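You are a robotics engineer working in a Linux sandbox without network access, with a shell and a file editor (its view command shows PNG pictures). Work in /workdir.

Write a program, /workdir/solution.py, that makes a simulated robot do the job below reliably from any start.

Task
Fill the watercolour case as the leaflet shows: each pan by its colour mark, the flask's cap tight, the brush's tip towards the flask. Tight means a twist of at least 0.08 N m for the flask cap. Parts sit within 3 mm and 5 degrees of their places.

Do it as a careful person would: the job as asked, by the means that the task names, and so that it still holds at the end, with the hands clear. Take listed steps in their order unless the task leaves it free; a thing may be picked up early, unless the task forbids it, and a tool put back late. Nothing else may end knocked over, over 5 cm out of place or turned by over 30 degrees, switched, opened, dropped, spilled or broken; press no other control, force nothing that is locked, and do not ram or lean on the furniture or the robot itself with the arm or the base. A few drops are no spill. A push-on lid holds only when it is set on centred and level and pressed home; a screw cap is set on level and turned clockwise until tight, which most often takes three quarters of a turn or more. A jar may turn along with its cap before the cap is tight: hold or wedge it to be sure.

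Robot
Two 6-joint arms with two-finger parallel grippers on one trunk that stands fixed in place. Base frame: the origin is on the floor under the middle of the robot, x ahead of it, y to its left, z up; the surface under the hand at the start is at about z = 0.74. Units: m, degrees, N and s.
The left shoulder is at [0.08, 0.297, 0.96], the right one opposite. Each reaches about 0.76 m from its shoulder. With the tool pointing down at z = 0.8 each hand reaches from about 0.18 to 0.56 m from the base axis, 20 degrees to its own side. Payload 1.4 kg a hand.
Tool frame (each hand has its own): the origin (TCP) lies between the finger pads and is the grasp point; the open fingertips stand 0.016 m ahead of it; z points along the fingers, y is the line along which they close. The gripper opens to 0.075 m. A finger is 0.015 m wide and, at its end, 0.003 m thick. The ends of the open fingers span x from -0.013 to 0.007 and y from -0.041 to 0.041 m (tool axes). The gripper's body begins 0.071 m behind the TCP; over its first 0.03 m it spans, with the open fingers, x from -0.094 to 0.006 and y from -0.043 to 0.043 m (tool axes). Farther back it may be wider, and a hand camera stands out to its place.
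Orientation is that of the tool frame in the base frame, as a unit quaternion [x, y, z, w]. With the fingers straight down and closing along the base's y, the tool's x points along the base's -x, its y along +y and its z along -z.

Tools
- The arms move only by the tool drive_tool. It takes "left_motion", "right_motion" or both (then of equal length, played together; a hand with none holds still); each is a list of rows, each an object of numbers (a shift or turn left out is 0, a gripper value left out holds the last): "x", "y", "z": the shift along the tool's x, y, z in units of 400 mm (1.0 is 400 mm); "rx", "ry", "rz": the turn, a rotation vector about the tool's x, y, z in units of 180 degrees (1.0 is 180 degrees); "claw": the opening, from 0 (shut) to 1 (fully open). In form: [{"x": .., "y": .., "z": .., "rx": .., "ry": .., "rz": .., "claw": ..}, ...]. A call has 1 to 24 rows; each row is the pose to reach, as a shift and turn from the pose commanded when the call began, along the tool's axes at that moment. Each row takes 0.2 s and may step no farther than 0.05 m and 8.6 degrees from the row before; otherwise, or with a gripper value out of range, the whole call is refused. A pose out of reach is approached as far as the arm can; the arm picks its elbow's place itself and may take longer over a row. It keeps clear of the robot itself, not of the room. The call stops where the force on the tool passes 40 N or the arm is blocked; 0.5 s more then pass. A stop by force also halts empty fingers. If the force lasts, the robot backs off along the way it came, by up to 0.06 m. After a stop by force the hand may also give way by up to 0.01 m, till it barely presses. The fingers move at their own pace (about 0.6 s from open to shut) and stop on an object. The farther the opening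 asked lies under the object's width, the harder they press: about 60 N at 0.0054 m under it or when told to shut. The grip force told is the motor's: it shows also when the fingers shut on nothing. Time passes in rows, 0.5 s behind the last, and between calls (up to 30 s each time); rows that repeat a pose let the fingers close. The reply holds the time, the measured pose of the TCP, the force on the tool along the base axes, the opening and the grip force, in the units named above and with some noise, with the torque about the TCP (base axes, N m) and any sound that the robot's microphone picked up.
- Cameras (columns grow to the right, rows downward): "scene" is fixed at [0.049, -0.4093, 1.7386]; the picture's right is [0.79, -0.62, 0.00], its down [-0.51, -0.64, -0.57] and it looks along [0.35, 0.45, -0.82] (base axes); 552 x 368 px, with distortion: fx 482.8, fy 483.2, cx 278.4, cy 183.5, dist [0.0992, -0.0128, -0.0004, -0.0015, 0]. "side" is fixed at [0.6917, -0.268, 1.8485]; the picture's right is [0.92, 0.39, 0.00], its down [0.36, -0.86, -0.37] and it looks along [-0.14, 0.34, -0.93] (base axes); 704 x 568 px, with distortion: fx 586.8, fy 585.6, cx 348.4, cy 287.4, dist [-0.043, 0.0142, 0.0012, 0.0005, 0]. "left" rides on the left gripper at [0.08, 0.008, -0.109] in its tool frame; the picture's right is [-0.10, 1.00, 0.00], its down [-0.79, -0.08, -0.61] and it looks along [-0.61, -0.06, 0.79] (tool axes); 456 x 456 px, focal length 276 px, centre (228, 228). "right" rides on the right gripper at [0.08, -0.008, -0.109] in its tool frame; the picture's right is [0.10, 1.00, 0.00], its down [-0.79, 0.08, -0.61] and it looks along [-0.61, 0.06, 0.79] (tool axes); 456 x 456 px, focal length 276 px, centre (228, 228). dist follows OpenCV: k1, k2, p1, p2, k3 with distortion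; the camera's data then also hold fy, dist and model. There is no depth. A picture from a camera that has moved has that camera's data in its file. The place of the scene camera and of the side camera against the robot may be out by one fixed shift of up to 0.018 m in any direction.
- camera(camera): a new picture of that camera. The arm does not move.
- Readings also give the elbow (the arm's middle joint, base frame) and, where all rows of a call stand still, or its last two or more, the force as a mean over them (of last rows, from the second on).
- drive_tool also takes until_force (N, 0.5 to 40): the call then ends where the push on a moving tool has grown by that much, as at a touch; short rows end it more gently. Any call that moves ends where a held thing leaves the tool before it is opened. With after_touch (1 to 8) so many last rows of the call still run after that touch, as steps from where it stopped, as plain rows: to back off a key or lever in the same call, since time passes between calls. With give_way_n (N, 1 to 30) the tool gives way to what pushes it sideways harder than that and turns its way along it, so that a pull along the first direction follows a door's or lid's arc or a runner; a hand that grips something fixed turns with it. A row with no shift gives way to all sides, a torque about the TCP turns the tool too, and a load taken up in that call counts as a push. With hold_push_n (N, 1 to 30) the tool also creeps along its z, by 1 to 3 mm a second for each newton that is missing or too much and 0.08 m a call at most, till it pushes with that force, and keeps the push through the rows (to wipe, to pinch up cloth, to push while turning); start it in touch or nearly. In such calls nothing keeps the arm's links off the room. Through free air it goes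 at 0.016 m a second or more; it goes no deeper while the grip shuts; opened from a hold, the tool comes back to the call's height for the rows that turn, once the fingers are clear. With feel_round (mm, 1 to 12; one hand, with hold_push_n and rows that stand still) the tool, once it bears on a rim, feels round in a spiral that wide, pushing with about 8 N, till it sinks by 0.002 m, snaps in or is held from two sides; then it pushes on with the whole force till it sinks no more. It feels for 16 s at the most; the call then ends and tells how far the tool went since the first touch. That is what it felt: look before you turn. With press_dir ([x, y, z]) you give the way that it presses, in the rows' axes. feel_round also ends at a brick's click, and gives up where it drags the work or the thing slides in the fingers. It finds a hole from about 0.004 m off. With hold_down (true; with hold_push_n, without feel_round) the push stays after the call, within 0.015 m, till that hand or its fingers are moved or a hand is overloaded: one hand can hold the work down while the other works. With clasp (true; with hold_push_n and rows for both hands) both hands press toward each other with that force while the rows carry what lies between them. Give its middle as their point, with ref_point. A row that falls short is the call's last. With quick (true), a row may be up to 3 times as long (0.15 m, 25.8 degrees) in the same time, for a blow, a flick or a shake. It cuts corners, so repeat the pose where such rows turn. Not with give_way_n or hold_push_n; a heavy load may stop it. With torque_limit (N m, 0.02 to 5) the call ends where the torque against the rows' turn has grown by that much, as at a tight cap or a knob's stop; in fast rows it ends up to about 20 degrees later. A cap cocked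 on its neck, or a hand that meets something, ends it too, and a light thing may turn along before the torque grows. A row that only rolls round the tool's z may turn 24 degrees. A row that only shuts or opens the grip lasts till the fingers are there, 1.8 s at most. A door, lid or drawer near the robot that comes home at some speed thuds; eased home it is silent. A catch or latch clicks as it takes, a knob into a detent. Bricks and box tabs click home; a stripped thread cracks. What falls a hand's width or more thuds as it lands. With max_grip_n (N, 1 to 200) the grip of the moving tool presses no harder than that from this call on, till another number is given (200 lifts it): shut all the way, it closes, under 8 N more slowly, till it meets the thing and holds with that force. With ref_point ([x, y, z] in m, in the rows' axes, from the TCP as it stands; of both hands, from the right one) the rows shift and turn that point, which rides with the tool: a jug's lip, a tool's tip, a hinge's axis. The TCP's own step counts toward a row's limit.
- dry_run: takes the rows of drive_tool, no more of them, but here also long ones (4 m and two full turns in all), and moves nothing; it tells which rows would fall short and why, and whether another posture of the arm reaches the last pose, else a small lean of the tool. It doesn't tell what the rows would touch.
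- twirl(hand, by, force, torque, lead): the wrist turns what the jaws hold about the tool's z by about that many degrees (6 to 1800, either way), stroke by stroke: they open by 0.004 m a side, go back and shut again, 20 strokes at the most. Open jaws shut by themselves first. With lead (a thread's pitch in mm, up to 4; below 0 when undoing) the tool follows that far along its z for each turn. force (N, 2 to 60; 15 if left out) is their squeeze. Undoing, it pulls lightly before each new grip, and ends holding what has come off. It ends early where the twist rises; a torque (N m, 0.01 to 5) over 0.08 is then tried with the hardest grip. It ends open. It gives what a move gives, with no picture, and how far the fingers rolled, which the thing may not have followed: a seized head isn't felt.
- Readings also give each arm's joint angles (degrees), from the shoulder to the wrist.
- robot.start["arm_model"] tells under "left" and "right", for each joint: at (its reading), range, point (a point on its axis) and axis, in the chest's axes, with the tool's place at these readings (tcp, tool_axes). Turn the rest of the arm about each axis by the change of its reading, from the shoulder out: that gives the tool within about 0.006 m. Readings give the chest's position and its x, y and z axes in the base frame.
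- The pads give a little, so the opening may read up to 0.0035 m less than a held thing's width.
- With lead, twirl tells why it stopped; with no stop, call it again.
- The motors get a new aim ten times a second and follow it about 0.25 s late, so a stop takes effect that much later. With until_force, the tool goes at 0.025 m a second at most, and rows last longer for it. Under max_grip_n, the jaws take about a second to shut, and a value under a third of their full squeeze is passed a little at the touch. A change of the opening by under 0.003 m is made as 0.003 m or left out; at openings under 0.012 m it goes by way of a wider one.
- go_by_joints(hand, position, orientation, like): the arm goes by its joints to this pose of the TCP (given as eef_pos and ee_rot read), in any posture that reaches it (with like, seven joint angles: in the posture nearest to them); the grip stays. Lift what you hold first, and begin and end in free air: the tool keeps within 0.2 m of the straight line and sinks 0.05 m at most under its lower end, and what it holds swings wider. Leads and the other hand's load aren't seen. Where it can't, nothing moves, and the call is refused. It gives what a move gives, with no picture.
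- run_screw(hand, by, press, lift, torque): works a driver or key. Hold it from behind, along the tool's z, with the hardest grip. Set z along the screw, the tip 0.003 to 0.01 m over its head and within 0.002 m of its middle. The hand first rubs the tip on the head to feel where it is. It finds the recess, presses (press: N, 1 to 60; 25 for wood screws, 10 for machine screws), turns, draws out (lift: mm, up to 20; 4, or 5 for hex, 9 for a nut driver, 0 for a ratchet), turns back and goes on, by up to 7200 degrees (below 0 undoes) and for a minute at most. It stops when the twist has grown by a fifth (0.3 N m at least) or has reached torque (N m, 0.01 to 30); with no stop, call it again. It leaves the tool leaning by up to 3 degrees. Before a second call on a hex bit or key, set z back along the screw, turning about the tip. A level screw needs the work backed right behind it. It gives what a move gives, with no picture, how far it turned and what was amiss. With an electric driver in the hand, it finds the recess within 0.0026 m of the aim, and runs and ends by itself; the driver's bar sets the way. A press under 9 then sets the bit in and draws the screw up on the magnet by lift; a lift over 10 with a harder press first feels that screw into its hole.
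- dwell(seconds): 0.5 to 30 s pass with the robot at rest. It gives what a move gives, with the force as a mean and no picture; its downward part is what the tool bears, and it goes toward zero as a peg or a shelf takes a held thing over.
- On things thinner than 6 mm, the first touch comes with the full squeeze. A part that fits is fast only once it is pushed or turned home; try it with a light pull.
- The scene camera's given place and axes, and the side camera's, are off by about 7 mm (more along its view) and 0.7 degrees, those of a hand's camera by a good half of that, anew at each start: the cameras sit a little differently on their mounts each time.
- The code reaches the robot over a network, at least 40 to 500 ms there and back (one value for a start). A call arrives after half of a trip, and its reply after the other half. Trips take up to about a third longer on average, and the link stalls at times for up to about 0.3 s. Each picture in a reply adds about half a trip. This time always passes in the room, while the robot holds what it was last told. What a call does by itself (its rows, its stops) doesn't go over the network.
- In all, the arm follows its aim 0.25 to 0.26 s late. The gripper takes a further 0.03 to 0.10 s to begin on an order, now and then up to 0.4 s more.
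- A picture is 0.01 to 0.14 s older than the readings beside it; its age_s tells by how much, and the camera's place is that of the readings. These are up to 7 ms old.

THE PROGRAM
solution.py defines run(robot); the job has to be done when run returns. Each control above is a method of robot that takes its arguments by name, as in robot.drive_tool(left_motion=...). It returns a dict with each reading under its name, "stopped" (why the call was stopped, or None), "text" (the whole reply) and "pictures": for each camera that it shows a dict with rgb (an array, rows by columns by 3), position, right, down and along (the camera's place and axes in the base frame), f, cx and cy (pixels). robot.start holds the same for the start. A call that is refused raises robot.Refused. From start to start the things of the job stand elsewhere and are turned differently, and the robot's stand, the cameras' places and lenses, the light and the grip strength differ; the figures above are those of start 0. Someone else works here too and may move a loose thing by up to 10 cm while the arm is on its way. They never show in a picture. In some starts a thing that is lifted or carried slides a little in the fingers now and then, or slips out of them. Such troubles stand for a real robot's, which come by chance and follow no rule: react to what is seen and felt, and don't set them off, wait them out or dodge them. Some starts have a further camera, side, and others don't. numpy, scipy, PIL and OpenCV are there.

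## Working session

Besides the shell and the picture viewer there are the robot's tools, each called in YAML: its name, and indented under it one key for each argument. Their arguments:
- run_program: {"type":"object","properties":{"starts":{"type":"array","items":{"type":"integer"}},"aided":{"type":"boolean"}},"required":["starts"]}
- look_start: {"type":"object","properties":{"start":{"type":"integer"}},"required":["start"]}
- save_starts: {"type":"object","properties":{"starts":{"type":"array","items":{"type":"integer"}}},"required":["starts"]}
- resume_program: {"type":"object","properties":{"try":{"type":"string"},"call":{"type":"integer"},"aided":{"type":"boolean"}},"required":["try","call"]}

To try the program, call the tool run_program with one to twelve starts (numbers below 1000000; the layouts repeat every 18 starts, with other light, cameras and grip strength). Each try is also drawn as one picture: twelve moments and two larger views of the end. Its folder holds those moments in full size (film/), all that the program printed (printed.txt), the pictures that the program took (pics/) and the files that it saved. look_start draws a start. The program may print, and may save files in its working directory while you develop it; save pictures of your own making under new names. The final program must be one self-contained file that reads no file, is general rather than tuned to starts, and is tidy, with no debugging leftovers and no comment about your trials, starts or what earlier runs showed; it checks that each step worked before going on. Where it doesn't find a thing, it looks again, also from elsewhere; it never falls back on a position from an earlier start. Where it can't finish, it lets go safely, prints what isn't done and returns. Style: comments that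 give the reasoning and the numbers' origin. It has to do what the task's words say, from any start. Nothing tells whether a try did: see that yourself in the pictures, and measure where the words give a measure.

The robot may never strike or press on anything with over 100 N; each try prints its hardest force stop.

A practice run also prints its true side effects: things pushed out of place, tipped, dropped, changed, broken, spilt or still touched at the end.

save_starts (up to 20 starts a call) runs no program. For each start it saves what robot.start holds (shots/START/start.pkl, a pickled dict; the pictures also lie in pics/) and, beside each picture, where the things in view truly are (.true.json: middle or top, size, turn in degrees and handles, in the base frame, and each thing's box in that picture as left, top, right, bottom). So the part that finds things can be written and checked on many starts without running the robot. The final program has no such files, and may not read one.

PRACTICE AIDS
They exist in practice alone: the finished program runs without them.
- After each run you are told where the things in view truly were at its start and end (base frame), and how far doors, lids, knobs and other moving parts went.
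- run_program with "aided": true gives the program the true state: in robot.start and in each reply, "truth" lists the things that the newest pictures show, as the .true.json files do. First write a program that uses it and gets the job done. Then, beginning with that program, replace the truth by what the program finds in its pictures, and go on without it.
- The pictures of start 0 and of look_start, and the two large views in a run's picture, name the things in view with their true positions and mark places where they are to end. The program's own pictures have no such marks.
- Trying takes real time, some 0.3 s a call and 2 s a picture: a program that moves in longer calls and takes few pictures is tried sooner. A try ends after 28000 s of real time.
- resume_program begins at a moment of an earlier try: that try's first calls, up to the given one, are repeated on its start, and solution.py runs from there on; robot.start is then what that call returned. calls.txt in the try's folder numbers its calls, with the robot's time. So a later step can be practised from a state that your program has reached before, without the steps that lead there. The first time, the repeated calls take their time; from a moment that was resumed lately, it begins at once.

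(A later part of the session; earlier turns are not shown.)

```bash
cd /workdir; cat dev/t59.py; cat parts/p6_plan.py | head -150
```

```text
from off import *
import re,sys,lib
def stripes(picture, kind, T):
    inside = np.zeros_like(picture.clear)
    cv2.fillConvexPoly(inside, cv2.convexHull(np.rint(np.clip(picture.project(apply(T, kind.edges.points)),-3000,3000)).astype(np.int32)), 1)
    return cv2.dilate(inside,np.ones((3,3))) & picture.clear > 0
def slope(p):
    s = norm(cv2.Sobel(cv2.GaussianBlur(p.rgb,(0,0),0.7), cv2.CV_32F, 0, 1)) / 8
    return s/(s+8)
def likeness(a,b,kind,T,dy=0):
    m=stripes(a,kind,T)&(b.clear>0)
    if m.sum()<30: return np.nan
    return np.corrcoef(slope(a)[m],np.roll(slope(b),dy,0)[m])[0,1]
if __name__=='__main__':
  rows=[]
  for run in sorted(glob.glob('/workdir/runs/0[456][0-9]_*'))[int(sys.argv[1])::2]:
    if int(run.split('/')[-1][:3]) not in (43,49,55,56,59,61,62,65): continue
    L=open(run+'/dev.txt').read().split('\n'); P,_=load(run.split('/')[-1]); ref=None; fresh=False
    for l in L:
        if 'close_on' in l: fresh=True
        g=re.search(r'see_held <(\w+) .*> p(\d+) = (\w+) \[(.*)\]',l)
        if not g or g[1] not in KINDS: continue
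        name,k,ok,d=g[1],int(g[2]),g[3],np.array(g[4].split(),float)
        if fresh: ref=k; T=None; fresh=False; continue
        p=P[k]
        if T is None: T=inv(p.T)@p.at[name]
        Tf=facing(T) if name=='brush' else T
        c=likeness(P[ref],p,KINDS[name],Tf); c3=max(likeness(P[ref],p,KINDS[name],Tf,dy) for dy in (-3,3)); c1=max(likeness(P[ref],p,KINDS[name],Tf,dy) for dy in (-1,1))
        rows.append((run[-12:],name,ref,k,ok,norm(d[:3]),norm(d[3:]),c,c3,c1))
        if norm(d)>1: ref=k; T=None if 0 else T
  pickle.dump(rows,open(f'/tmp/like{sys.argv[1]}.pkl','wb'))


# ---------------------------------------------------------------- choosing grasps, free spots and ways

FINGERTIP, TIP_HALF = 16 * MM, 6 * MM        # the tips' flat ends lie this far ahead of the TCP


def grasp_pose(tips, heading, lean):
    """The tool with the middle of its pads over the point tips, and its lowest corner at that point's height."""
    T = tool_pose((0, 0, 0), heading, lean)
    T[:2, 3] = tips[:2] - 11 * MM * T[:2, 2]
    T[2, 3] = tips[2] + FINGERTIP * np.cos(lean) + TIP_HALF * abs(np.sin(lean))
    return T


class Grasps:
    """Ways to hold a kind of thing, as tool poses in its frame. The fingers always close square on its
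    sides, but they may lean in their own plane, which adds reach at the cost of a flatter view.
    An option gives the fingertips' place (mm), the heading, the width, a cost and a roll about the thing's x."""

    def __init__(self, options, leans=range(-10, 41, 5)):
        rows = [(grasp_pose(np.array(tips) * MM, heading * DEG, lean * DEG), roll * DEG, width * MM,
                 cost + (lean / 22) ** 2 + (roll / 40) ** 2)
                for tips, heading, width, cost, roll in options for lean in leans]
        self.upright, rolls, self.width, self.cost = map(np.array, zip(*rows))
        self.taken = np.array([turn('x', roll) for roll in rolls]) @ self.upright     # a round handle, from aside


def square_options(height, half, long_cost=0.0):
    return [((0, 0, height), heading, 2 * half[heading % 180 == 0] / MM, long_cost * (heading % 180 == 0), 0)
            for heading in (0, 90, 180, 270)]


WALL_MIDDLE, WALL = np.add(CASE_HALF, CASE_INNER) / 2 / MM, (CASE_HALF[0] - CASE_INNER[0]) / MM
GRASPS = {
    # A pan's foot goes 6 mm into its pocket, the flask's 11.5 mm into its socket.
    PAN: Grasps(square_options(6.5, PAN_HALF, 0.3)),
    FLASK: Grasps(square_options(18, FLASK_HALF)),
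    INSERT: Grasps(square_options(PLATE / MM + 2.5, TAB_HALF, 1.0)),
    CAP: Grasps([((0, 0, 3.5), heading, 2 * CAP_RADIUS / MM, 0, 0) for heading in range(0, 360, 30)]),
    # Between the notches of the rest and of the cradles. Held by the ferrule it may droop, so that is a last resort.
    BRUSH: Grasps([((x, 0, -depth), heading, 10, 4 * (x > 20) + (depth < 6), roll) for x in (-14, -4, 6, 47)
                   for depth in (7, 4.5) for heading in (0, 180) for roll in range(-60, 61, 10)], range(-10, 41, 10)),
    # What has tumbled is held on the axis about which it is to be stood up.
    **{kind: Grasps([((0, 0, z), heading, 2 * kind.half[1] / MM, 0, 0) for heading in (0, 180)], range(-45, 46, 5))
       for kind, z in ((LYING_FLASK, 12), (LYING_PAN, 7), (UPTURNED_PAN, 4))},
    # The case is dragged by a wall, best near the wall's middle.
    CASE: Grasps([((*xy, FLOOR / MM + 1.5), heading + back, WALL, (norm(xy) / 110) ** 2, 0)
                  for s in (1, -1) for back in (0, 180)
                  for heading, spots in ((0, [(x, s * WALL_MIDDLE[1]) for x in range(-100, 101, 25)]),
                                         (90, [(s * WALL_MIDDLE[0], y) for y in range(-60, 61, 30)]))
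                  for xy in spots]),
}


@functools.cache
def gripper_points(gap):
    """Points on the fingers, the gripper's body and the camera, and the extra room that each should have."""
    fingers = []
    for z in (16, 12, 8, 4, 0, -5, -10, -16, -24, -34, -46, -60):
        far = np.interp(-z, (-16, 15, 71), (-6, -36, -88))
        thick = np.interp(-z, (-16, 1, 19, 43, 71), (3, 5.7, 10.6, 20, 32))
        for share in np.linspace(0, 1, 7):
            fingers += [(6 + share * (far - 6), s * (gap / MM / 2 + out), z)
                        for s in (1, -1) for out in (0, thick + share * (3 - thick))]
    body = list(itertools.product(np.linspace(-94, 6, 6), np.linspace(-43, 43, 5), (-71, -101)))
    camera = list(itertools.product((52, 80, 108), (-30, 0, 30), (-88, -110, -135)))
    return np.array(fingers + body + camera) * MM, np.r_[np.zeros(len(fingers)), np.full(len(body + camera), 6 * MM)]


def strain(hand, T, least=2.5 * DEG):
    """A cost for tool poses that grows near the joints' limits and the trunk, and is endless beyond them or
    across the middle. The elbow's last 50 degrees give only 5 cm of reach, so they count for less.
    It also grows with each miss within some 25 mm and 25 degrees, so that another way is tried."""
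    q, trunk = hand.calibration.readings(T), into_trunk(T)
    margin = np.minimum((q - JOINT_LOW) * (1, 1, 0.55, 1, 1, 1), JOINT_HIGH - q).min(-1)
    misses = sum(abs((T - miss)[..., :2, :] * (1, 1, 1, 16)).max((-1, -2)) < 0.4 for miss in hand.misses)
    cost = (np.maximum(0, 28 * DEG - margin) / (14 * DEG)) ** 2 + trunk / (1.5 * MM) + 3 * misses
    allowed = (margin > least) & (hand.outward * T[..., 1, 3] > -0.19) & (trunk < 14 * MM) & hand.calibration.known
    return np.where(allowed, cost, np.inf)


def room(poses, half, points):
    """For each level pose of a rectangle, its distance from the nearest of the points."""
    local = np.einsum('pji,pnj->pni', poses[:, :2, :2], points[None, :, :2] - poses[:, None, :2, 3])
    return norm(np.maximum(abs(local) - half, 0)).min(1)


def slide(start, end, late=0.0):
    """Level poses from start to end; the turn begins only after the share late of the way."""
    way, angle = end[:3, 3] - start[:3, 3], wrap(yaw_of(end) - yaw_of(start))
    shares = np.linspace(0, 1, 3 + int((norm(way) + 0.15 * abs(angle)) / 0.012))
    return np.array([flat(*start[:3, 3] + way * min(1, share / (1 - late / 2)),
                          yaw_of(start) + angle * max(0, (share - late) / (1 - late))) for share in shares])


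class Hold:
    """A way to take a thing: the tool's pose in its frame as it is taken and as it is to be put down at goal."""

    def __init__(self, name, hand, grasps, k, goal, cost):
        self.name, self.kind, self.hand, self.goal, self.cost = name, KINDS[name], hand, goal, cost
        self.taken, self.grasp, self.width = grasps.taken[k], grasps.upright[k], grasps.width[k]
        self.opening = self.width + 7 * MM          # 3.5 mm a side frees the thing and spares its neighbours
        self.sure = False          # whether the grasp is known well enough for a close fit

    @property
    def pose(self):
        """Where the held thing is."""
        return self.hand.pose @ inv(self.grasp)


class Planner(Scene):
    """What can be reached, and what is in the way."""

    SMALL = (PAN, FLASK, CAP)          # these can be set aside
    STEEPEST = {INSERT: 25, PAN: 25, FLASK: 25, CAP: 0, BRUSH: 35}      # lean for putting in; the cap is turned upright

    def distances(self, points, but):
        """How far each point is from the things, leaving out the one named. Level ground does no harm
        to fingertips that touch it, so it counts as 3 mm lower."""
        least = points[:, 2] - TABLE + 3 * MM
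        for name, at in self.at.items():
            if name != but and norm(at[:2, 3] - points[0, :2]) < 0.3:
                local = apply(inv(at), points)
                if name in ('case', 'insert'):
                    over, ground = (abs(local[:, :2]) < KINDS[name].half).all(1), FLOOR if name == 'case' else PLATE
                    least = np.minimum(least, np.where(over, local[:, 2] - ground + 3 * MM, np.inf))
                for centre, half in KINDS[name].solids:
                    least = np.minimum(least, norm(np.maximum(abs(local - centre) - half, 0)))
        return least

    def clearance(self, T, gap, but):
        points, extra = gripper_points(round(gap, 3))
        return (self.distances(apply(T, points), but) - extra).min()

    def variants(self, name):
        """The thing's place in the case, in each of the turns at which it fits."""
        count = {PAN: 2, FLASK: 4, CAP: 12}.get(KINDS[name], 1)
        return np.array([self.places[name] @ turn('z', 2 * np.pi * k / count) for k in range(count)])

    def costs(self, hand, name, goals, final):
        """For each grasp the cost of taking the thing, and for each goal and grasp that of putting it there."""
        grasps = GRASPS[KINDS[name]]
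        above = shift(z=0.02) @ goals[..., None, :, :] @ grasps.upright
        steepest = self.STEEPEST[KINDS[name]] if final else 45          # beyond that the hand's body meets the table
        if final and name == 'insert':          # held by the tab's ends and leaning more, it hides the case's walls
            steepest = np.where(grasps.width > 2 * min(TAB_HALF) + MM, 10, steepest)
        usable = -above[..., 2, 2] > np.cos((steepest + 1) * DEG)
        putting = (2 * strain(hand, above, 10 * DEG) if final else strain(hand, above)) + grasps.cost
        if final and name == 'cap':
```

```bash
cd /workdir; cat parts/p2_vision.py; cat parts/p8_steps.py
```

```text
# ---------------------------------------------------------------- pictures and edge fitting

# Mixes of red, green and blue in which a thing stands out from what is round it.
CHANNELS = {'red': (1.0, 0.0, 0.0), 'blue': (0.0, 0.25, 0.75),
            'cold': (-1.0, 0.0, 1.0), 'crimson': (1.0, -1.3, 0.0)}


class Picture:
    """One camera picture with its lens; points are given in the camera's own frame."""

    def __init__(self, data, calibration=None):
        self.raw = np.asarray(data['rgb'])
        axes = np.array([data['right'], data['down'], data['along']], float).T
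        self.given = pose(Rotation.from_matrix(axes).as_matrix(), data['position'])
        self.focal = np.array([data['f'], data.get('fy', data['f'])], float)
        self.centre = np.array([data['cx'], data['cy']], float) - 0.5     # pixel middles are whole numbers here
        self.dist = np.array(data.get('dist', np.zeros(5)), float)
        self.clear = np.ones(self.raw.shape[:2], np.uint8)               # 0 where the robot hides the view
        self._channels, self.calibration = {}, calibration
        if calibration:
            self.q = joints_for(calibration.side, self.given @ inv(calibration.given_mount))

    @property
    def T(self):
        """The camera's true pose, as well as it is known by now."""
        return self.calibration.tool(self.q) @ self.calibration.mount

    def rgb(self):
        """Freed of the camera's own brightness and colour cast."""
        return (self.raw * self.calibration.gain).astype(np.float32)

    def channel(self, name):
        if name not in self._channels:
            self._channels[name] = (self.rgb.min(2) if name == 'white'
                                    else self.rgb @ np.array(CHANNELS[name], np.float32))
        return self._channels[name]

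    def project(self, points):
        xy = points[..., :2] / np.maximum(points[..., 2:], 1e-3)
        if self.dist.any():
            k1, k2, p1, p2, k3 = self.dist
            x, y = xy[..., 0], xy[..., 1]
            r2 = np.minimum(x * x + y * y, 1.5)      # the polynomial folds back far outside the picture
            grow = 1 + r2 * (k1 + r2 * (k2 + r2 * k3))
            xy = np.stack([x * grow + 2 * p1 * x * y + p2 * (r2 + 2 * x * x),
                           y * grow + 2 * p2 * x * y + p1 * (r2 + 2 * y * y)], -1)
        return xy * self.focal + self.centre

    def rays(self, pixels):
        pixels = np.asarray(pixels, float)
        xy = (pixels - self.centre) / self.focal
        for _ in range(6 if self.dist.any() else 0):
            xy = xy + (pixels - self.project(np.insert(xy, 2, 1.0, -1))) / self.focal
        return np.insert(xy, 2, 1.0, -1)

    def sees(self, points, border=3):
        pixels = self.project(points)
        size = np.array(self.clear.shape[::-1])
        inside = (points[..., 2] > 0.02) & (pixels >= border).all(-1) & (pixels <= size - 1 - border).all(-1)
        at = np.clip(np.rint(pixels), 0, size - 1).astype(int)
        return inside & (self.clear[at[..., 1], at[..., 0]] > 0)

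    def cover(self, points, margin=2):
        """Mark the outline of a convex body as hidden."""
        hull = cv2.convexHull(np.rint(np.clip(self.project(points), -3000, 3000)).astype(np.int32))
        cv2.fillConvexPoly(self.clear, hull, 0)
        cv2.polylines(self.clear, [hull], True, 0, 2 * margin + 1)

    def without(self, bodies):
        """The same picture with these convex bodies (corners in the base frame) marked as hidden."""
        other, back = copy.copy(self), inv(self.T)
        other.clear = self.clear.copy()
        for corners in bodies:
            if apply(back, corners)[:, 2].min() > 0.02:
                other.cover(apply(back, corners))
        return other

    def colour(self, points):
        """Median colour at those of the points that are in view, or None."""
        points = points[self.sees(points, 1)]
        return np.median(sample(self.rgb, self.project(points)[None])[0], 0) if len(points) else None


def sample(image, pixels, how=cv2.INTER_LINEAR):
    return cv2.remap(image, np.asarray(pixels, np.float32), None, how, borderMode=cv2.BORDER_REPLICATE)


SIDES = np.array([(1.0, 0, 0), (0, 1.0, 0), (-1.0, 0, 0), (0, -1.0, 0)])


def faces(out, least=0.15):
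    """An upright face with this normal shows if the eye is that far in front of it for its height."""
    return out - least * UP


class Edges:
    """Points on a thing's edges, each with the edge's direction, the way to its brighter side, the
    channel in which that holds, the part it belongs to and the sides from which it can be seen."""

    def __init__(self):
        self.rows, self.boxes = [], []

    def point(self, at, along, bright, channel, part, when=()):
        self.rows.append((at, along, np.array(bright, float), channel, part, (*when, UP, UP)[:2]))

    def line(self, a, b, bright, channel, part, when=(), step=3 * MM, trim=1.5 * MM):
        a, b = np.array(a, float), np.array(b, float)
        along, length = unit(b - a), norm(b - a) - 2 * trim
        count = max(2, int(round(length / step)))
        for s in (np.arange(count) + 0.5) / count:
            self.point(a + along * (trim + s * length), along, bright, channel, part, when)
        return self

    def side(self, centre, half, out, *look, **spacing):
        """That side of a level rectangle which lies towards out."""
        middle, reach = centre + out * (*half, 0), np.cross(UP, out) * (*half, 0)
        return self.line(middle - reach, middle + reach, *look, **spacing)

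    def rectangle(self, centre, half, inside_bright, channel, part, **spacing):
        for out in SIDES:
            self.side(centre, half, out, -out if inside_bright else out, channel, part, **spacing)
        return self

    def circle(self, centre, radius, inside_bright, channel, part, count=32, when=lambda out: ()):
        for angle in np.arange(count) * 2 * np.pi / count:
            out = np.array([np.cos(angle), np.sin(angle), 0.0])
            self.point(centre + radius * out, np.cross(UP, out), -out if inside_bright else out, channel, part,
                       when(out))
        return self

    def block(self, middle, half, low, high, channel, part, sides=SIDES):
        """The outline of a bright upright block: its top's far edges, its foot's near ones and the corners between."""
        for out in sides:
            self.side((*middle, high), half, out, -out, channel, part, [-out], trim=2.5 * MM)
            self.side((*middle, low), half, out, UP, channel, part, [faces(out)], trim=2.5 * MM)
            for aside in (np.cross(UP, out), np.cross(out, UP)):
                corner = (*middle, 0) + (out + aside) * (*np.subtract(half, 0.25 * MM), 0)     # a little rounded
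                self.line(corner + low * UP, corner + high * UP, -aside - out, channel, part, [faces(out), -aside])
        return self

    def box(self, centre, half):
        """A solid part that can hide edges."""
        self.boxes.append((np.array(centre, float), np.array(half, float)))
        return self

    def done(self):
        self.points, self.along, self.bright, self.channels, self.parts, self.when = map(np.array, zip(*self.rows))
        return self

    def above(self, height):
        """Only the edges that still show when the thing is sunk this deep into something."""
        other = Edges()
        other.rows, other.boxes = [row for row in self.rows if row[0][2] > height], self.boxes
        return other.done()

    def unhidden(self, eye):
        """Which points can be seen from eye (in the thing's frame) past the thing's own solid parts."""
        ray = unit(eye - self.points) + 1e-9
        seen = ((self.when * ray[:, None]).sum(-1) > 0).all(1)
        for centre, half in self.boxes:
            a, b = (centre - half - self.points) / ray, (centre + half - self.points) / ray
            enter, leave = np.minimum(a, b).max(1), np.maximum(a, b).min(1)
            seen &= ~((leave > enter) & (leave > 2 * MM))
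        return seen


def box_corners(centre, half):
    return np.array(centre) + np.array(list(itertools.product((-1, 1), repeat=3))) * half


def edge_pixels(picture, T, edges):
    """For a thing at T in the camera's frame: the edge points in view, their pixels and their normals."""
    points = apply(T, edges.points)
    index = np.flatnonzero(picture.sees(points) & edges.unhidden(inv(T)[:3, 3]))
    points = points[index]
    pixels = picture.project(points)
    along = unit(picture.project(points + 0.1 * MM * edges.along[index] @ T[:3, :3].T) - pixels)
    normal = along[:, ::-1] * (1, -1)
    bright = picture.project(points + 0.1 * MM * edges.bright[index] @ T[:3, :3].T) - pixels
    return index, pixels, normal * np.where((bright * normal).sum(1) < 0, -1, 1)[:, None]


def find_steps(picture, channels, pixels, normal, reach):
    """Offset along each normal of the clearest dark-to-bright step within reach pixels, and its slope in grey
    levels a pixel. In the channel 'any', every change of colour counts."""
    offsets = np.arange(-reach - 1.0, reach + 1.01, 0.25)
    line = pixels[:, None] + offsets[:, None] * normal[:, None]
    along = (normal[:, ::-1] * (1, -1))[:, None]
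    slope = np.zeros((len(line), len(offsets) - 4), np.float32)
    for name in set(channels):
        rows, image = channels == name, picture.rgb if name == 'any' else picture.channel(name)
        profile = np.mean([sample(image, line[rows] + aside * along[rows], cv2.INTER_CUBIC) for aside in (-1, 0, 1)], 0)
        change = profile[:, 4:] - profile[:, :-4]
        slope[rows] = 0.5 * norm(change) if name == 'any' else change
    offsets, middle = offsets[3:-3], slope[:, 1:-1]
    peak = (middle >= slope[:, :-2]) & (middle > slope[:, 2:])
    best = np.argmax(np.where(peak, middle, 0) * np.exp(-0.5 * (offsets / reach) ** 2), 1)
    rows = np.arange(len(best))
    low, top, high = slope[rows, best], slope[rows, best + 1], slope[rows, best + 2]
    fine = np.clip(0.5 * (high - low) / np.maximum(2 * top - low - high, 1e-6), -1, 1)
    return offsets[best] + 0.25 * fine, np.where(peak[rows, best], top, 0)


class Fit:
    """A thing's pose T in a camera's frame. count edge points agree with it: that is share of those in
    view, and whole of those that face the camera."""

    def __init__(self, T, information=np.zeros((6, 6)), good=(), parts=(), possible=1):
        self.T, self.information = T, information
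        self.count = int(np.sum(good))
        self.share, self.whole = self.count / max(len(good), 1), self.count / possible
        self.parts = {part: (good[parts == part].sum(), (parts == part).sum()) for part in set(parts)}

    def covariance(self, beforehand=(2.0,) * 6):
        """Errors of neighbouring edge points go together, so the formal scatter is doubled and has a floor."""
        return (np.linalg.inv(self.information / 4 + np.diag(np.power(beforehand, -2)))
                + np.diag(np.repeat((0.3 * MM, 0.05 * DEG), 3) ** 2))


def fit_edges(picture, edges, T, sigma, reaches=(6, 4, 2.5, 1.5, 1.5), prior=None, least_slope=4.0):
    """Move the pose T till the model's edges lie on the picture's. sigma tells how far (shift and turn, in
    the thing's axes) the pose may plausibly lie from the prior. Blur and shade make bright things look a
    fraction of a pixel larger or smaller, which must not pass for nearness: that is a seventh unknown."""
    prior, bloom = T if prior is None else prior, 0.0
    stiffness = np.diag(1 / np.square(np.r_[sigma, 0.15]))
    for reach in reaches:
        index, pixels, normal = edge_pixels(picture, T, edges)
        if len(index) < 8:
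            return Fit(T)
        offset, slope = find_steps(picture, edges.channels[index], pixels, normal, reach)
        goal, points = pixels + offset[:, None] * normal, edges.points[index]
        trust = np.clip(slope / (4 * least_slope), 0, 1) * (slope > least_slope)
        noise = max(0.25, reach / 4 - 0.15)        # pixels; a quarter pixel is the scatter on a clean edge
        for _ in range(4):
            pixels = picture.project(apply(T, points))
            miss = ((goal - pixels) * normal).sum(1) - bloom
            moves = [np.broadcast_to(e, points.shape) for e in np.eye(3)] + [np.cross(e, points) for e in np.eye(3)]
            J = np.stack([((picture.project(apply(T, points + 1e-6 * move)) - pixels) * normal).sum(1) / 1e-6
                          for move in moves] + [np.ones(len(points))], 1)
            weight = trust / (1 + (miss / (1.5 * noise)) ** 2) ** 2 / noise ** 2
            information = J.T @ (J * weight[:, None])
            step = np.linalg.solve(information + stiffness,
                                   J.T @ (weight * miss) + stiffness @ np.r_[to_vec(inv(T) @ prior), -bloom])
            T, bloom = T @ from_vec(step[:6]), bloom + step[6]
    good = (slope > least_slope) & (abs(miss) < 0.8)
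    shared = information[6, :6]          # what the bloom could explain as well
    information = information[:6, :6] - np.outer(shared, shared) / (information + stiffness)[6, 6]
    return Fit(T, information, good, edges.parts[index], max(edges.unhidden(inv(T)[:3, 3]).sum(), len(index)))


def slope_spectra(picture, channel, grid, size):
    """The picture laid out flat on this grid of points, as the spectra of its slopes and of where it is seen."""
    seen = cv2.erode(picture.sees(grid).astype(np.float32), np.ones((3, 3)))
    distance = np.median(grid[seen > 0, 2] if seen.any() else 1)
    pixels_per_cell = norm(grid[0, 1] - grid[0, 0]) * picture.focal[0] / distance
    smooth = cv2.GaussianBlur(picture.channel(channel), (0, 0), max(0.3, 0.4 * pixels_per_cell))
    view = cv2.GaussianBlur(sample(smooth, picture.project(grid)), (0, 0), 0.7)
    slope = np.dstack([cv2.Sobel(view, cv2.CV_32F, 1, 0), cv2.Sobel(view, cv2.CV_32F, 0, 1)]) / 8
    # Slopes saturate at a few times the pictures' grain, so that the light hardly matters; a point that
    # is in view and finds no slope counts against the pose.
    field = np.dstack([slope / (norm(slope)[..., None] + 4.0), np.full_like(seen, -0.2)]) * seen[..., None]
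    return [cv2.dft(np.pad(layer, (0, size - len(grid)))) for layer in cv2.split(field)]


def search_edges(picture, kind, T, span, yaws, keep):
    """The best few poses within span of T in its own plane. The picture is laid out flat at the height of
    each of the thing's top faces, and the slopes in it are matched with that face's edges for each yaw."""
    edges, cell = kind.edges, kind.cell
    arm, half = int(norm(edges.points[:, :2]).max() / cell) + 2, int(span / cell) + 1
    ticks = np.arange(-arm - half, arm + half + 1) * cell
    size, scores = cv2.getOptimalDFTSize(len(ticks)), np.zeros((len(yaws), 2 * half + 1, 2 * half + 1), np.float32)
    for top, channel in kind.tops.items():
        use = (abs(edges.points[:, 2] - top) < 0.4 * MM) & (edges.bright[:, 2] == 0)
        points, bright = edges.points[use] / cell, unit(edges.bright[use])
        grid = np.stack(np.broadcast_arrays(ticks, ticks[:, None], top), -1)
< truncated lines 278-368 >
....5 mm to a newton, so the command goes well beyond the walls, and deeper after a miss."""
        hand, kind, ways, dip = hold.hand, hold.kind, [], (5.5 if attempt else 4) * MM
        rim = shift(z=self.ENTRY[kind]) @ goal
        for sx, sy in itertools.product((1, -1), repeat=2):
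            corner = shift(*kind.half * (sx, sy))
            tilt = np.array([0, 0, 0, *(1.5 * MM / kind.half[::-1] * (-sy, sx)), 0])

            def held(out, depth, share):
                return rim @ corner @ shift(out * sx, out * sy, -depth) @ from_vec(share * tilt) @ inv(corner)

            way = [held(-3.5 * MM, -6 * MM, 1), held(-3.5 * MM, dip, 1), held(5 * MM, dip + 0.5 * MM, 1),
                   held(4 * MM, dip + 0.5 * MM, 0), held(0, self.ENTRY[kind] + 2.5 * MM, 0)]
            tools = np.array(way) @ hold.grasp
            gap = min(self.clearance(T @ hold.grasp, hold.width, hold.name)
                      for T in (held(-3.5 * MM, 2.5 * MM, 1), held(0, 3 * MM, 1)))
            if kind is PAN:
                gap = min(gap, self.distances(apply(way[0], kind.footprint), hold.name).min())
            if hand.margin(tools).min() > -1 * DEG:
                ways.append((strain(hand, tools).max() + max(0, 4 * MM - gap) / MM, tools))
        if not ways:
            return False
        ways.sort(key=lambda way: way[0])
        ways = [tools for cost, tools in ways if cost <= ways[0][0] + 3]
        first, *rest = ways[attempt % len(ways)]
        hand.move(shift(z=8 * MM) @ first, first, speed=0.04)
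        self.settle(hand, first)
        hand.move(*rest, speed=0.02)
        return self.is_down(hold, goal, attempt)

    def tip_on(self, hold, goal, attempt):
        """The cap has as little play. Tilted towards a finger, its low side hooks over the neck and is drawn
        against it; the flask is loose enough in its socket to centre itself. A first touch well off centre
        gives the neck's height as the arm reads it, and a cap that is on lies 4 mm lower. The hook catches
        within about 2 mm, so after a miss it is drawn farther or less far, and aimed ahead or behind."""
        hand, neck = hold.hand, shift(z=self.ENTRY[CAP]) @ goal
        across, ahead = unit(hold.grasp[:3, 1] * (1, 1, 0)), 0
        forth = np.cross(across, UP)
        tries = [(1.5, 0.5), (1.5, 2), (1.5, -1), (3.5, 0.5)], [(-0.5, 0.5), (1.5, 3.5), (1.5, -2.5), (3.5, 2)]

        def held(side, out, up, tilt=0):
            """The tool with the cap out to that side of the neck and up from it (mm), and tilted (degrees)."""
            change = np.r_[(side * out * across + ahead * forth + up * UP) * MM, -side * tilt * DEG * forth]
            return neck @ from_vec(change) @ hold.grasp

        sides = sorted((1, -1), key=lambda side: strain(hand, held(side, 4, 5, 18)))
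        sides = [side for side in sides if hand.margin(held(side, 4, 5, 18)) > 1 * DEG]
        if not sides:
            return False
        hand.move(held(sides[0], 7, 5), held(sides[0], 7, -4.5), speed=0.03)
        neck = shift(z=hold.pose[2, 3] - neck[2, 3]) @ neck
        for side, (draw, ahead) in zip(itertools.cycle(sides), tries[attempt % 2]):
            hand.move(shift(z=5 * MM) @ hand.pose, held(side, 4.5, 5, 18), held(side, 4.5, 0.7, 18), speed=0.04)
            self.settle(hand, held(side, 4.5, 0.7, 18), 1 * MM)
            hand.move(held(side, -draw, 0.7, 18), held(side, -draw, -2, 10), held(side, -draw, -4), held(side, 0, -7),
                      speed=0.02)
            self.capped = self.holds(hold) and hold.pose[2, 3] < neck[2, 3] - 2 * MM
            if self.capped or not self.holds(hold):
                break
        return self.capped

    def twist(self, hand, stroke):
        """Turn the gripped cap through these poses; True if it held fast, None if the grip missed it. The twist
        is read less what the empty wrist's friction shows, and is taken to 0.2 N m, well over the 0.08 asked for."""
        idle = hand.twist
        hand.drive([hand.command], 0, max_grip_n=35)          # the pads slip at about 0.4 N m and spare the thread
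        if not -4 * MM < hand.gap - 2 * CAP_RADIUS < 2.5 * MM:
            return None
        free = hand.follow(shift(z=-1.5 * MM) @ stroke, torque_limit=0.15)
        if free and hand.twist - idle < 0.13:
            return False
        for _ in range(8):
            hand.drive([hand.command @ turn('z', 2.5 * DEG)] * 2)
            if hand.twist - idle > 0.2:
                break
        fast = hand.twist - idle > 0.15          # short of 0.2 N m only where the case turns along
        hand.drive([hand.read] * 2)
        return fast

    def tighten(self):
        """Screw the cap down in quarter turns; the square socket holds the flask. Fingertips that bear on the
        flask's shoulder would feel like a tight cap, so it has to hold fast once more in a higher grip."""
        place = self.places['cap'] @ shift(z=6.5 * MM)
        tips = (self.at['case'] @ place)[:3, 3]
        strokes = [(hand, np.array([grasp_pose(tips, hand.azimuth(tips) + (first - angle) * DEG, 0)
                                    for angle in range(-5, span + 1, 5)]))
                   for hand in self.hands for span in (90, 45) for first in range(-60, 111, 10)]
        hand, stroke = min(strokes, key=lambda option: strain(*option, 6 * DEG).max() + 60 / len(option[1])
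                           + 20 * norm(option[0].pose[:3, 3] - tips))
        wide, in_a_row, higher = 2 * CAP_RADIUS + 16 * MM, 0, 0.0
        if norm(hand.pose[:3, 3] - stroke[0, :3, 3]) > 0.02:
            self.use(hand)
            hand.travel(hand.lifted(stroke[0], self.HOVER), gap=wide)
            self.see_base(hand.look(), place)
            stroke = shift(*(self.at['case'] @ place)[:3, 3] - tips) @ stroke
        for _ in range(2 + 1080 // (5 * len(stroke) - 10)):          # three turns at the most
            poses = shift(z=higher) @ stroke
            hand.fingers(wide)
            hand.move(*self.round_to(hand, poses[0]), poses[1], speed=0.16)
            self.settle(hand, poses[1])
            fast = self.twist(hand, poses[2:])
            if fast is None:          # the grip has missed the cap
                higher = max(higher - 1.5 * MM, -3 * MM)
            else:
                in_a_row, higher = (in_a_row + 1, 2 * MM) if fast else (0, higher)
            if in_a_row == 2:
                break
        hand.drive([hand.command], wide, max_grip_n=200)
        hand.hold, self.tight = None, in_a_row == 2
        hand.rise(self.HOVER, 0.05)
        if self.check(hand, 'cap'):
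            return self.tight
        where = self.at.pop('cap')
        self.capped = not self.sits(hand.look(), 'flask')          # a bare neck: the cap has come off
        self.at['cap'], self.tight = where, self.tight and self.capped
        return False

    @staticmethod
    def round_to(hand, T):
        """Upright poses that lead to T with the wrist rolling the way that its range allows."""
        start = hand.pose
        roll = hand.calibration.readings(T)[5] - hand.q[5]
        angle = roll + wrap(yaw_of(T @ FINGERS_DOWN) - yaw_of(start @ FINGERS_DOWN) - roll)
        return [pose((turn('z', (share - 1) * angle) @ T)[:3, :3], start[:3, 3] + share * (T[:3, 3] - start[:3, 3]))
                for share in (1 / 3, 2 / 3, 1)]

    def sits(self, picture, name):
        """Whether the picture shows the thing in its place. One that rests on a rim is so tilted or raised
        that many of its edges miss; some of the white cap's are too faint to show even so."""
        kind, place = KINDS[name], self.places[name]
        if not self.see_base(picture, place):
            return False
        T = inv(picture.T) @ self.at['case'] @ place
        T = facing(T) if kind is BRUSH else T
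        top = self.at['case'][2, 3] + place[2, 3] + kind.height
        view = picture.without([body for body in self.bodies(name) if body[:, 2].max() > top + 2 * MM])
        edges = kind.edges.above(self.ENTRY[kind] + 2 * MM) if kind in (PAN, FLASK) else kind.edges
        sigma = np.array([(2 if kind is BRUSH else 0.7) * MM, 0.7 * MM, 0.5 * MM, 0.5 * DEG, 0.5 * DEG, 1 * DEG])
        fit = fit_edges(view, edges, T, sigma, (4, 2, 1.5, 1.5))
        if kind is BRUSH and not (agrees(fit, 'ferrule') or agrees(fit, 'end')):      # nothing else fixes it lengthwise
            return False
        near = norm((inv(T) @ fit.T)[:3, 3]) < {CAP: 1.7, BRUSH: 2.0}.get(kind, 2.3) * MM      # the task allows 3 mm
        enough = fit.share > (0.72 if kind in (CAP, PAN) else 0.82) and fit.whole > 0.4
        if kind is PAN:          # the light may blot out a side of its white rim or of its paint, but not of both
            enough = enough and any(good > 0.9 * count for good, count in fit.parts.values())
        return near and enough and looks_right(view, kind, fit) and is_named(name, fit)

    def check(self, hand, name, near=True):
        """Look whether the thing sits in its place: from where the hand is, if that is near, and from elsewhere."""
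        self.placed.discard(name)
        self.at[name] = self.at['case'] @ self.places[name]
        target = self.at[name][:3, 3]
        views = [T for _, T in viewpoints(hand, target, target[2] + np.array([0.08, 0.11]), row=150)]
        for T in ([None] * near + views[:25:12])[:3]:
            if T is not None:
                hand.travel(T, gap=Hand.FULL_GAP)
            picture = hand.look()
            if self.sits(picture, name):
                self.placed.add(name)
                self.fallen.discard(name)
                self.set_case(self.at['case'])
                if name == 'insert' and not self.placed & PAINTS.keys():
                    self.read_marks(picture)
                return True
        self.fallen.add(name)
        return False

    def read_marks(self, picture):
        """Give each pan the pocket beside its colour mark. Where marks are hidden, the leaflet's order decides."""
        unlike = -0.5 * np.eye(len(PAINTS))
        for row, (x, y) in zip(unlike, POCKETS):
            mark = patch((x, np.sign(y) * MARK_Y, PLATE), 0.4 * np.array(MARK_HALF))
            colour = picture.colour(apply(inv(picture.T) @ self.at['insert'], mark))
            if colour is not None:
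                row += paint_distances(colour)
        for name, pocket in zip(PAINTS, linear_sum_assignment(unlike.T)[1]):
            self.places[name] = INSERT_PLACE @ shift(*POCKETS[pocket])

    def put_in(self, hold):
        """Seat the held thing and let go of it."""
        hand, name, place = hold.hand, hold.name, inv(self.at['case']) @ hold.goal
        height = self.ENTRY[hold.kind] + 18 * MM
        seat = {PAN: self.tip_in, FLASK: self.tip_in, CAP: self.tip_on}.get(hold.kind, self.lower)
        self.carry(hold, shift(z=height) @ hold.goal)
        for attempt in range(4):
            if not (self.holds(hold) and self.aim(hold, place, height)):
                break
            goal = self.at['case'] @ place
            if seat(hold, goal, attempt):
                if name == 'cap':
                    return self.tighten()
                self.let_go(hold)
                return self.check(hand, name)
            if self.holds(hold):
                hand.move(shift(z=height) @ goal @ hold.grasp, speed=0.05)
        self.put_back(hold)
        return False

    def way_in(self, name):
        return self.plan(name, self.at['case'] @ self.variants(name), True)

    def install(self, name):
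        """A grasp at full stretch may come out too unsure; it then serves to bring the thing nearer."""
        hold = self.pick(name, lambda: self.way_in(name))
        if hold and hold.sure:
            return self.put_in(hold)
        if hold:
            self.put_back(hold)
        return False

    def achieve(self, name):
        """Get one thing into its place, whatever lies between."""
        for attempt in range(6):
            if name == 'cap' and self.capped:
                if self.tighten() or attempt > 1:
                    return self.tight
            elif name not in self.at and not self.search(name):
                return False
            elif self.way_in(name) is None:          # no one grasp serves for taking it and for putting it in
                if not (self.set_aside(name, for_grasp=True) or name == 'insert' and self.pull_insert()
                        or self.bring_case()):
                    return False
                continue
            elif self.install(name):
                return True
            moves = self.case_moves
            if self.view_case(self.nearer('case')) and self.case_moves > moves:
                self.bring_case()
        return False

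    def inspect(self):
        """A look at the whole; what is in doubt there is looked at closely. The pans hide much of the insert
        and the cap hides the flask, but they can't be in their places unless these are."""
        hand = self.nearer('case')
        self.use(hand)
        for _, T in viewpoints(hand, self.at['case'][:3, 3], TABLE + np.array([0.15, 0.19]))[:1]:
            hand.travel(T, gap=Hand.FULL_GAP)
        picture = hand.look()
        self.see_case(picture)
        covered = {'insert': self.placed & PAINTS.keys(), 'flask': self.capped}
        shown = [name for name in self.places if name in self.placed and not covered.get(name)]
        for name in [name for name in shown if not self.sits(picture, name)]:
            hand = self.nearer(name)
            self.use(hand)
            self.check(hand, name, False)

    def missing(self):
        return [name for name in self.places if name not in self.placed or name == 'cap' and not self.tight]

    def work(self):
        self.survey()
        if 'case' not in self.at:
            return
        if self.bring_case():
            self.calibrate()
        for _ in range(3):
            for name in self.missing():
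                base = 'insert' if name in PAINTS else 'flask' if name == 'cap' else None
                if base in (None, *self.placed):
                    self.safely(self.achieve, name)
            self.safely(self.inspect)
            if not self.missing():
                return

    def safely(self, step, *arguments):
        """A step that breaks off, by a refused call or otherwise, must not leave anything in a hand."""
        try:
            step(*arguments)
        except Exception as error:
            print('A step broke off:', repr(error))
            for hand in self.hands:
                hold, hand.hold = hand.hold, None
                if hold and (hold.name == 'case' or hold.name == 'cap' and self.capped):
                    self.safely(self.let_go, hold)
                elif hold:
                    self.safely(self.put_back, hold)


def run(robot):
    job = Job(robot)
    job.safely(job.work)
    job.safely(job.use, None)
    print('Not done: ' + ', '.join(job.missing()) if job.missing() else 'The case is filled.')
```

```bash
cd /workdir; cat parts/p4_hand.py; cat dev/x7.py; cat dev/off.py; cat dev/build.sh; cat dev/ed.py
```

```text
# ---------------------------------------------------------------- one arm with its camera

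class Calibration:
    """What lies between an arm's readings and the truth: an offset for each joint (6 values), the camera's
    place on its mount (6) and a shift and tilt of the arm's base (5). It is found from views of the case,
    which is known to stand level on the table, and from the look of the fingers."""

    # The task names errors of 2 to 6 degrees at the tool, and about 4 mm and 0.4 degrees at the mount.
    SPREAD = np.r_[[1 * DEG] * 3, [2.5 * DEG] * 3, [4 * MM] * 3, [0.5 * DEG] * 3, [15 * MM] * 3, [0.6 * DEG] * 2]
    PLAY = 0.12 * DEG            # the joints' backlash, which no offset accounts for

    def __init__(self, side, given_mount):
        self.side, self.given_mount = side, given_mount
        self.values, self.gain = np.zeros(len(self.SPREAD)), np.ones(3)
        self.views, self.fingers, self.anchors = [], None, {}

    @property
    def known(self):
        return len(self.views) > 3

    @property
    def mount(self):
        return from_vec(self.values[6:12]) @ self.given_mount

    @property
    def base(self):
        return shift(*ARM_BASE[self.side]) @ from_vec([*self.values[12:], 0]) @ shift(*-ARM_BASE[self.side])

    def tool(self, q):
        """True pose of the tool at these joint readings."""
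        return self.base @ forward(self.side, q + self.values[:6])

    def readings(self, T):
        """Joint readings at which the tool truly is at T."""
        return joints_for(self.side, inv(self.base) @ T) - self.values[:6]

    def slopes(self, q, T):
        """How each value shifts and turns a frame T that rides on the camera, in that frame's axes."""
        frames = [inv(T) @ self.base @ F for F in joint_frames(self.side, q + self.values[:6])]
        joints = [adjoint(F)[:, axis] for F, axis in zip(frames, (5, 4, 4, 4, 3, 5))]
        return np.column_stack([*joints, adjoint(frames[6]), adjoint(inv(T) @ shift(*ARM_BASE[self.side]))[:, :5]])

    def solve(self):
        """Least squares over the views (joint readings, fit, number of the case's place at the time)."""
        places = {place: self.tool(q) @ self.mount @ fit.T for q, fit, place in self.views}
        places = {place: flat(*T[:2, 3], TABLE, yaw_of(T)) for place, T in places.items()}
        count = len(self.values)
        unknowns = np.eye(count + 3 * len(places))
        own, of_place = unknowns[:count], dict(zip(places, unknowns[count:].reshape(-1, 3, len(unknowns))))
        usual = tool_pose((0.35, ARM_BASE[self.side][1], 0.8), 0.0)
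        for iteration in range(8):
            terms = []          # slopes, what is missing, and its covariance
            for q, fit, place in self.views:
                T = self.tool(q) @ self.mount @ fit.T
                J = self.slopes(q, T)
                terms.append((J @ own - np.eye(6)[:, (0, 1, 5)] @ of_place[place], to_vec(inv(T) @ places[place]),
                              fit.covariance() + self.PLAY ** 2 * J[:, :6] @ J[:, :6].T))
            if self.fingers:
                terms.append((own[6:12], to_vec(inv(self.mount @ self.fingers.T)), self.fingers.covariance()))
            for place in self.anchors.keys() & places.keys():      # where the other arm has seen the case
                terms.append((of_place[place], to_vec(inv(places[place]) @ self.anchors[place])[[0, 1, 5]],
                              np.diag([2 * MM, 2 * MM, 0.5 * DEG]) ** 2))
            # However the tool is turned from its reading, the task puts its place within some millimetres.
            q = joints_for(self.side, usual)
            J = self.slopes(q, self.tool(q))[:3]
            J[:, 6:12] = 0
            terms.append((J @ own, (inv(self.tool(q)) @ usual)[:3, 3], np.eye(3) * (6 * MM) ** 2))
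            normal = own.T @ np.diag(self.SPREAD ** -2 - 1) @ own + unknowns
            right = -own.T @ (self.values / self.SPREAD ** 2)
            for J, miss, covariance in terms:
                weight = np.linalg.inv(covariance)
                if iteration > 2:          # by now a view that still disagrees is a wrong one
                    weight /= 1 + miss @ weight @ miss / 20
                normal += J.T @ weight @ J
                right += J.T @ weight @ miss
            step = np.linalg.solve(normal, right)
            self.values = self.values + own @ step
            for place, rows in of_place.items():
                x, y, yaw = rows @ step
                places[place] = places[place] @ flat(x, y, 0, yaw)


def into_trunk(T):
    """How far the hand is too near the trunk at these poses. Below the shoulders the robot keeps the camera ahead
    of x = 0.186 m and the middle of the gripper's body ahead of 0.235 m; the rest is for the readings' error."""
    camera, body = (T[..., :3, :3] @ point + T[..., :3, 3] for point in ((0.08, 0, -0.109), (-0.044, 0, -0.09)))
    return np.maximum((0.2 - camera[..., 0]) * (camera[..., 2] < 1.02),
                      (0.245 - body[..., 0]) * (body[..., 2] < 0.98)).clip(0)


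class Hand:
    """Moves one arm in true poses. The rows of a call count from the last command, so that is kept here."""

    # Friction leaves each joint about this far short of its command, so it is led by as much.
    LEAD = np.array([0.2, 0.7, 0.5, 0.35, 0.3, 0.35]) * DEG
    FULL_GAP = 0.075
    BODY_ROW = 312               # the gripper's body fills the hand camera's picture from here down

    def __init__(self, robot, side):
        self.robot, self.side = robot, side
        self.outward = 1 if side == 'left' else -1
        self.take(robot.dwell(seconds=0.5))
        self.command, self.astray, self.hold, self.other = self.read, False, None, None
        self.misses = []          # poses that the arm didn't get to, or in which it failed to grasp
        given = Picture(robot.camera(camera=side)['pictures'][side]).given
        self.calibration = Calibration(side, inv(self.read) @ given)

    def take(self, reply):
        self.reply = reply
        self.read = pose(Rotation.from_quat(reply[self.side + '_ee_rot']).as_matrix(), reply[self.side + '_eef_pos'])
        self.q, self.gap = joints_for(self.side, self.read), reply[self.side + '_finger_gap']
        self.twist = reply[self.side + '_moment'][2]

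    @property
    def pose(self):
        return self.calibration.tool(self.q)

    def azimuth(self, p):
        return np.arctan2(*(np.asarray(p)[:2] - ARM_BASE[self.side][:2])[::-1])

    def margin(self, T):
        """Angle to the nearest joint limit at one true pose or a stack of them."""
        q = self.calibration.readings(T)
        return np.where(into_trunk(T) > 0, -1.0, np.minimum(q - JOINT_LOW, JOINT_HIGH - q).min(-1))

    def drive(self, commands, gap=None, **options):
        """Send the commands (poses as read) in as few calls as may be. False if the arm was stopped or
        fell short; the robot then counts on from poses that it doesn't tell, for the resting arm too."""
        steps = []
        for T in commands:          # a row may step 0.05 m and 8.6 degrees
            last = steps[-1] if steps else self.command
            change = to_vec(inv(last) @ T)
            count = 1 + int(max(norm(change[:3]) / 0.048, norm(change[3:]) / (8 * DEG)))
            steps += [between(last, T, (k + 1) / count) for k in range(count)]
        while steps:
            batch, steps = steps[:20], steps[20:]          # 20 rows stay under half a turn
            rows = [dict(zip(('x', 'y', 'z', 'rx', 'ry', 'rz'),
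                             map(float, to_vec(inv(self.command) @ T).round(7) / np.repeat((0.4, np.pi), 3))))
                    for T in batch]
            if gap is not None:
                rows[0]['claw'] = float(np.clip(gap / self.FULL_GAP, 0, 1))
            self.take(self.robot.drive_tool(**{self.side + '_motion': rows}, **options))
            if self.reply['stopped'] or 'out of reach' in self.reply['text']:
                for hand in (self, self.other):
                    hand.command, hand.astray = hand.read, True
                return False
            self.command = batch[-1]
            self.astray |= norm(self.read[:3, 3] - self.command[:3, 3]) > 0.03          # twice the arm's sag
        return True

    def fingers(self, gap):
        self.drive([self.command], gap)

    def follow(self, path, gap=None, rest=1, **options):
        """Go along true poses, each joint led by its friction in the way that it moves, and rest for some rows."""
        commands, before = [], self.q
        for q in self.calibration.readings(np.array(path)):
            lead = self.LEAD * np.clip((q - before) / (0.15 * DEG), -1, 1)
            commands.append(forward(self.side, np.clip(q + lead, JOINT_LOW, JOINT_HIGH)))
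            before = q
        rest = 10 if before[2] < 40 * DEG else rest          # a nearly straight arm needs 2 s to stop creeping
        return self.drive(commands + rest * commands[-1:], gap, **options)

    def move(self, *goals, speed=0.1, gap=None, **options):
        """In straight lines through the goals at about that many metres a second; a row takes 0.2 s."""
        path = [self.pose]
        for T in goals:
            start = path[-1]
            change = to_vec(inv(start) @ T)
            count = 1 + int(max(norm(change[:3]), 0.25 * norm(change[3:])) / (0.2 * speed))
            path += [between(start, T, (k + 1) / count) for k in range(count)]
        return self.follow(path[1:], gap, **options)

    def lifted(self, T, rise):
        """T raised; where that would overstretch the arm it is also drawn towards the shoulder."""
        inward = unit(ARM_BASE[self.side][:2] - T[:2, 3])
        raised = np.array([shift(*inward * back, max(rise, 0.0)) @ T for back in np.arange(0, 0.1, 0.004)])
        return raised[np.argmax(self.margin(raised) >= min(self.margin(T), 10 * DEG) - 1e-6)]

    def rise(self, by, speed=0.1):
        """Straight up into free air, where go_by_joints can make a lost command known again."""
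        done = self.move(self.lifted(self.pose, by), speed=speed)
        if self.astray:
            T = self.read
            try:
                self.take(self.robot.go_by_joints(
                    hand=self.side, position=T[:3, 3].tolist(), like=list(self.reply[self.side + '_joint angles']),
                    orientation=Rotation.from_matrix(T[:3, :3]).as_quat().tolist()))
                self.command, self.astray = T, False
            except self.robot.Refused:
                pass
        return done

    def route(self, T, height):
        """A way to T with evenly turning joints and with the TCP at that height or above."""
        start = self.pose
        ends = [self.lifted(end, height - end[2, 3]) for end in (start, T)]
        q = self.calibration.readings(np.array(ends))
        count = 1 + int(max(abs(q[1] - q[0]).max() / (7 * DEG), norm(ends[1][:3, 3] - ends[0][:3, 3]) / 0.035))
        across = [self.calibration.tool(q[0] + (q[1] - q[0]) * k / count) for k in range(count + 1)]
        across = [self.lifted(step, height - step[2, 3]) for step in across]
        across = [shift(into_trunk(step)) @ step for step in across]

        def upright(a, b):
            shares = np.linspace(0, 1, 2 + int(norm(a[:3, 3] - b[:3, 3]) / 0.02))
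            return [between(a, b, share) for share in shares[1:-1]]

        path = upright(start, ends[0]) + across + upright(ends[1], T) + [T]
        return [b for a, b in zip([start] + path, path) if norm(to_vec(inv(a) @ b)) > 1e-4] or [T]

    def travel(self, T, height=TABLE + 0.1, gap=None):
        """To T and well to rest, as a picture is older than its pose."""
        for higher in (0, 0.04):
            if self.astray:
                self.rise(0.03)
            if self.follow(self.route(T, height + higher), gap, rest=3):
                return True
            if self.hold and self.gap < self.hold.width - 4 * MM:          # stopped as the thing slipped out
                return False
        self.misses.append(T)
        return False

    def look(self):
        """A picture from the hand, with the fingers masked and the camera's true pose in T."""
        picture = Picture(self.robot.camera(camera=self.side)['pictures'][self.side], self.calibration)
        picture.clear[self.BODY_ROW:] = 0
        for hull in finger_hulls(self.gap):       # an unknown mount may be off by 7 mm, or 14 pixels
            picture.cover(apply(inv(self.calibration.mount), hull), 2 if self.calibration.fingers else 14)
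        return picture
def run(robot):
    try: _run(Counted(robot))
    finally: dump()
from lib import *
import pickle,m,time,glob
np.set_printoptions(linewidth=200,suppress=True,precision=2)
MD=np.repeat((1e3,1/DEG),3)
def load(run,final=False):
    f=glob.glob(f'/workdir/runs/{run}*/log.pkl')[0]
    D=pickle.load(open(f,'rb')); out=[]
    last={e['side']:e['values'] for e in D['pics']}
    for k,e in enumerate(D['pics']):
        c=Calibration(e['side'],e['mount']); c.values=last[e['side']] if final else e['values']; c.values=c.values if len(c.values)==17 else np.r_[c.values[:12],0,0,c.values[12],0,0]; c.fingers=final or e.get('fingers'); c.views=[None]*7 if c.fingers else []; c.gain=e.get('gain',np.ones(3))
        G=e['given']; p=Picture(dict(rgb=e['rgb'] if 'rgb' in e else cv2.imdecode(e['jpg'],1),right=G[:3,0],down=G[:3,1],along=G[:3,2],position=G[:3,3],f=276.2,cx=228,cy=228),c)
        p.clear=np.unpackbits(e['clear']).reshape(456,456).copy(); p.gap=e['gap']; p.number=k; p.at=e.get('at'); p.placed=e.get('placed'); p.truth=e.get('truth'); out.append(p)
    return out,D['extra']
def show(ps,items=None,scale=.75,cols=5,crop=(0,0,456,320),gain=1.3,out='/tmp/v.png'):
    ims=[]
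    for k,p in enumerate(ps):
        im=m.overlay(p,items[k] if items else [],scale,crop); im=np.clip(im*float(gain),0,255).astype(np.uint8)
        cv2.putText(im,str(p.number),(4,16),0,.5,(0,255,255),1); ims.append(im)
    m.mont(ims,out,cols)
cd /workdir/parts; cat p[0-9]*.py > /workdir/dev/lib.py
if [ -n "$1" ] && [ "$1" != final ]; then cat /workdir/dev/lib.py /workdir/dev/hooks.py /workdir/dev/$1 > /workdir/solution.py; fi
if [ "$1" = "final" ]; then cp /workdir/dev/lib.py /workdir/solution.py; fi
def sub(f,*pairs):
    f=f if f.startswith('/') else '/workdir/parts/'+f
    s=open(f).read()
    for a,b in zip(pairs[::2],pairs[1::2]):
        assert a in s,(f,a); s=s.replace(a,b)
    open(f,'w').write(s)
def cut(f,a,b,new):
    f=f if f.startswith('/') else '/workdir/parts/'+f
    s=open(f).read(); i=s.index(a); j=s.index(b,i) if b else len(s)
    open(f,'w').write(s[:i]+new+s[j:])
```

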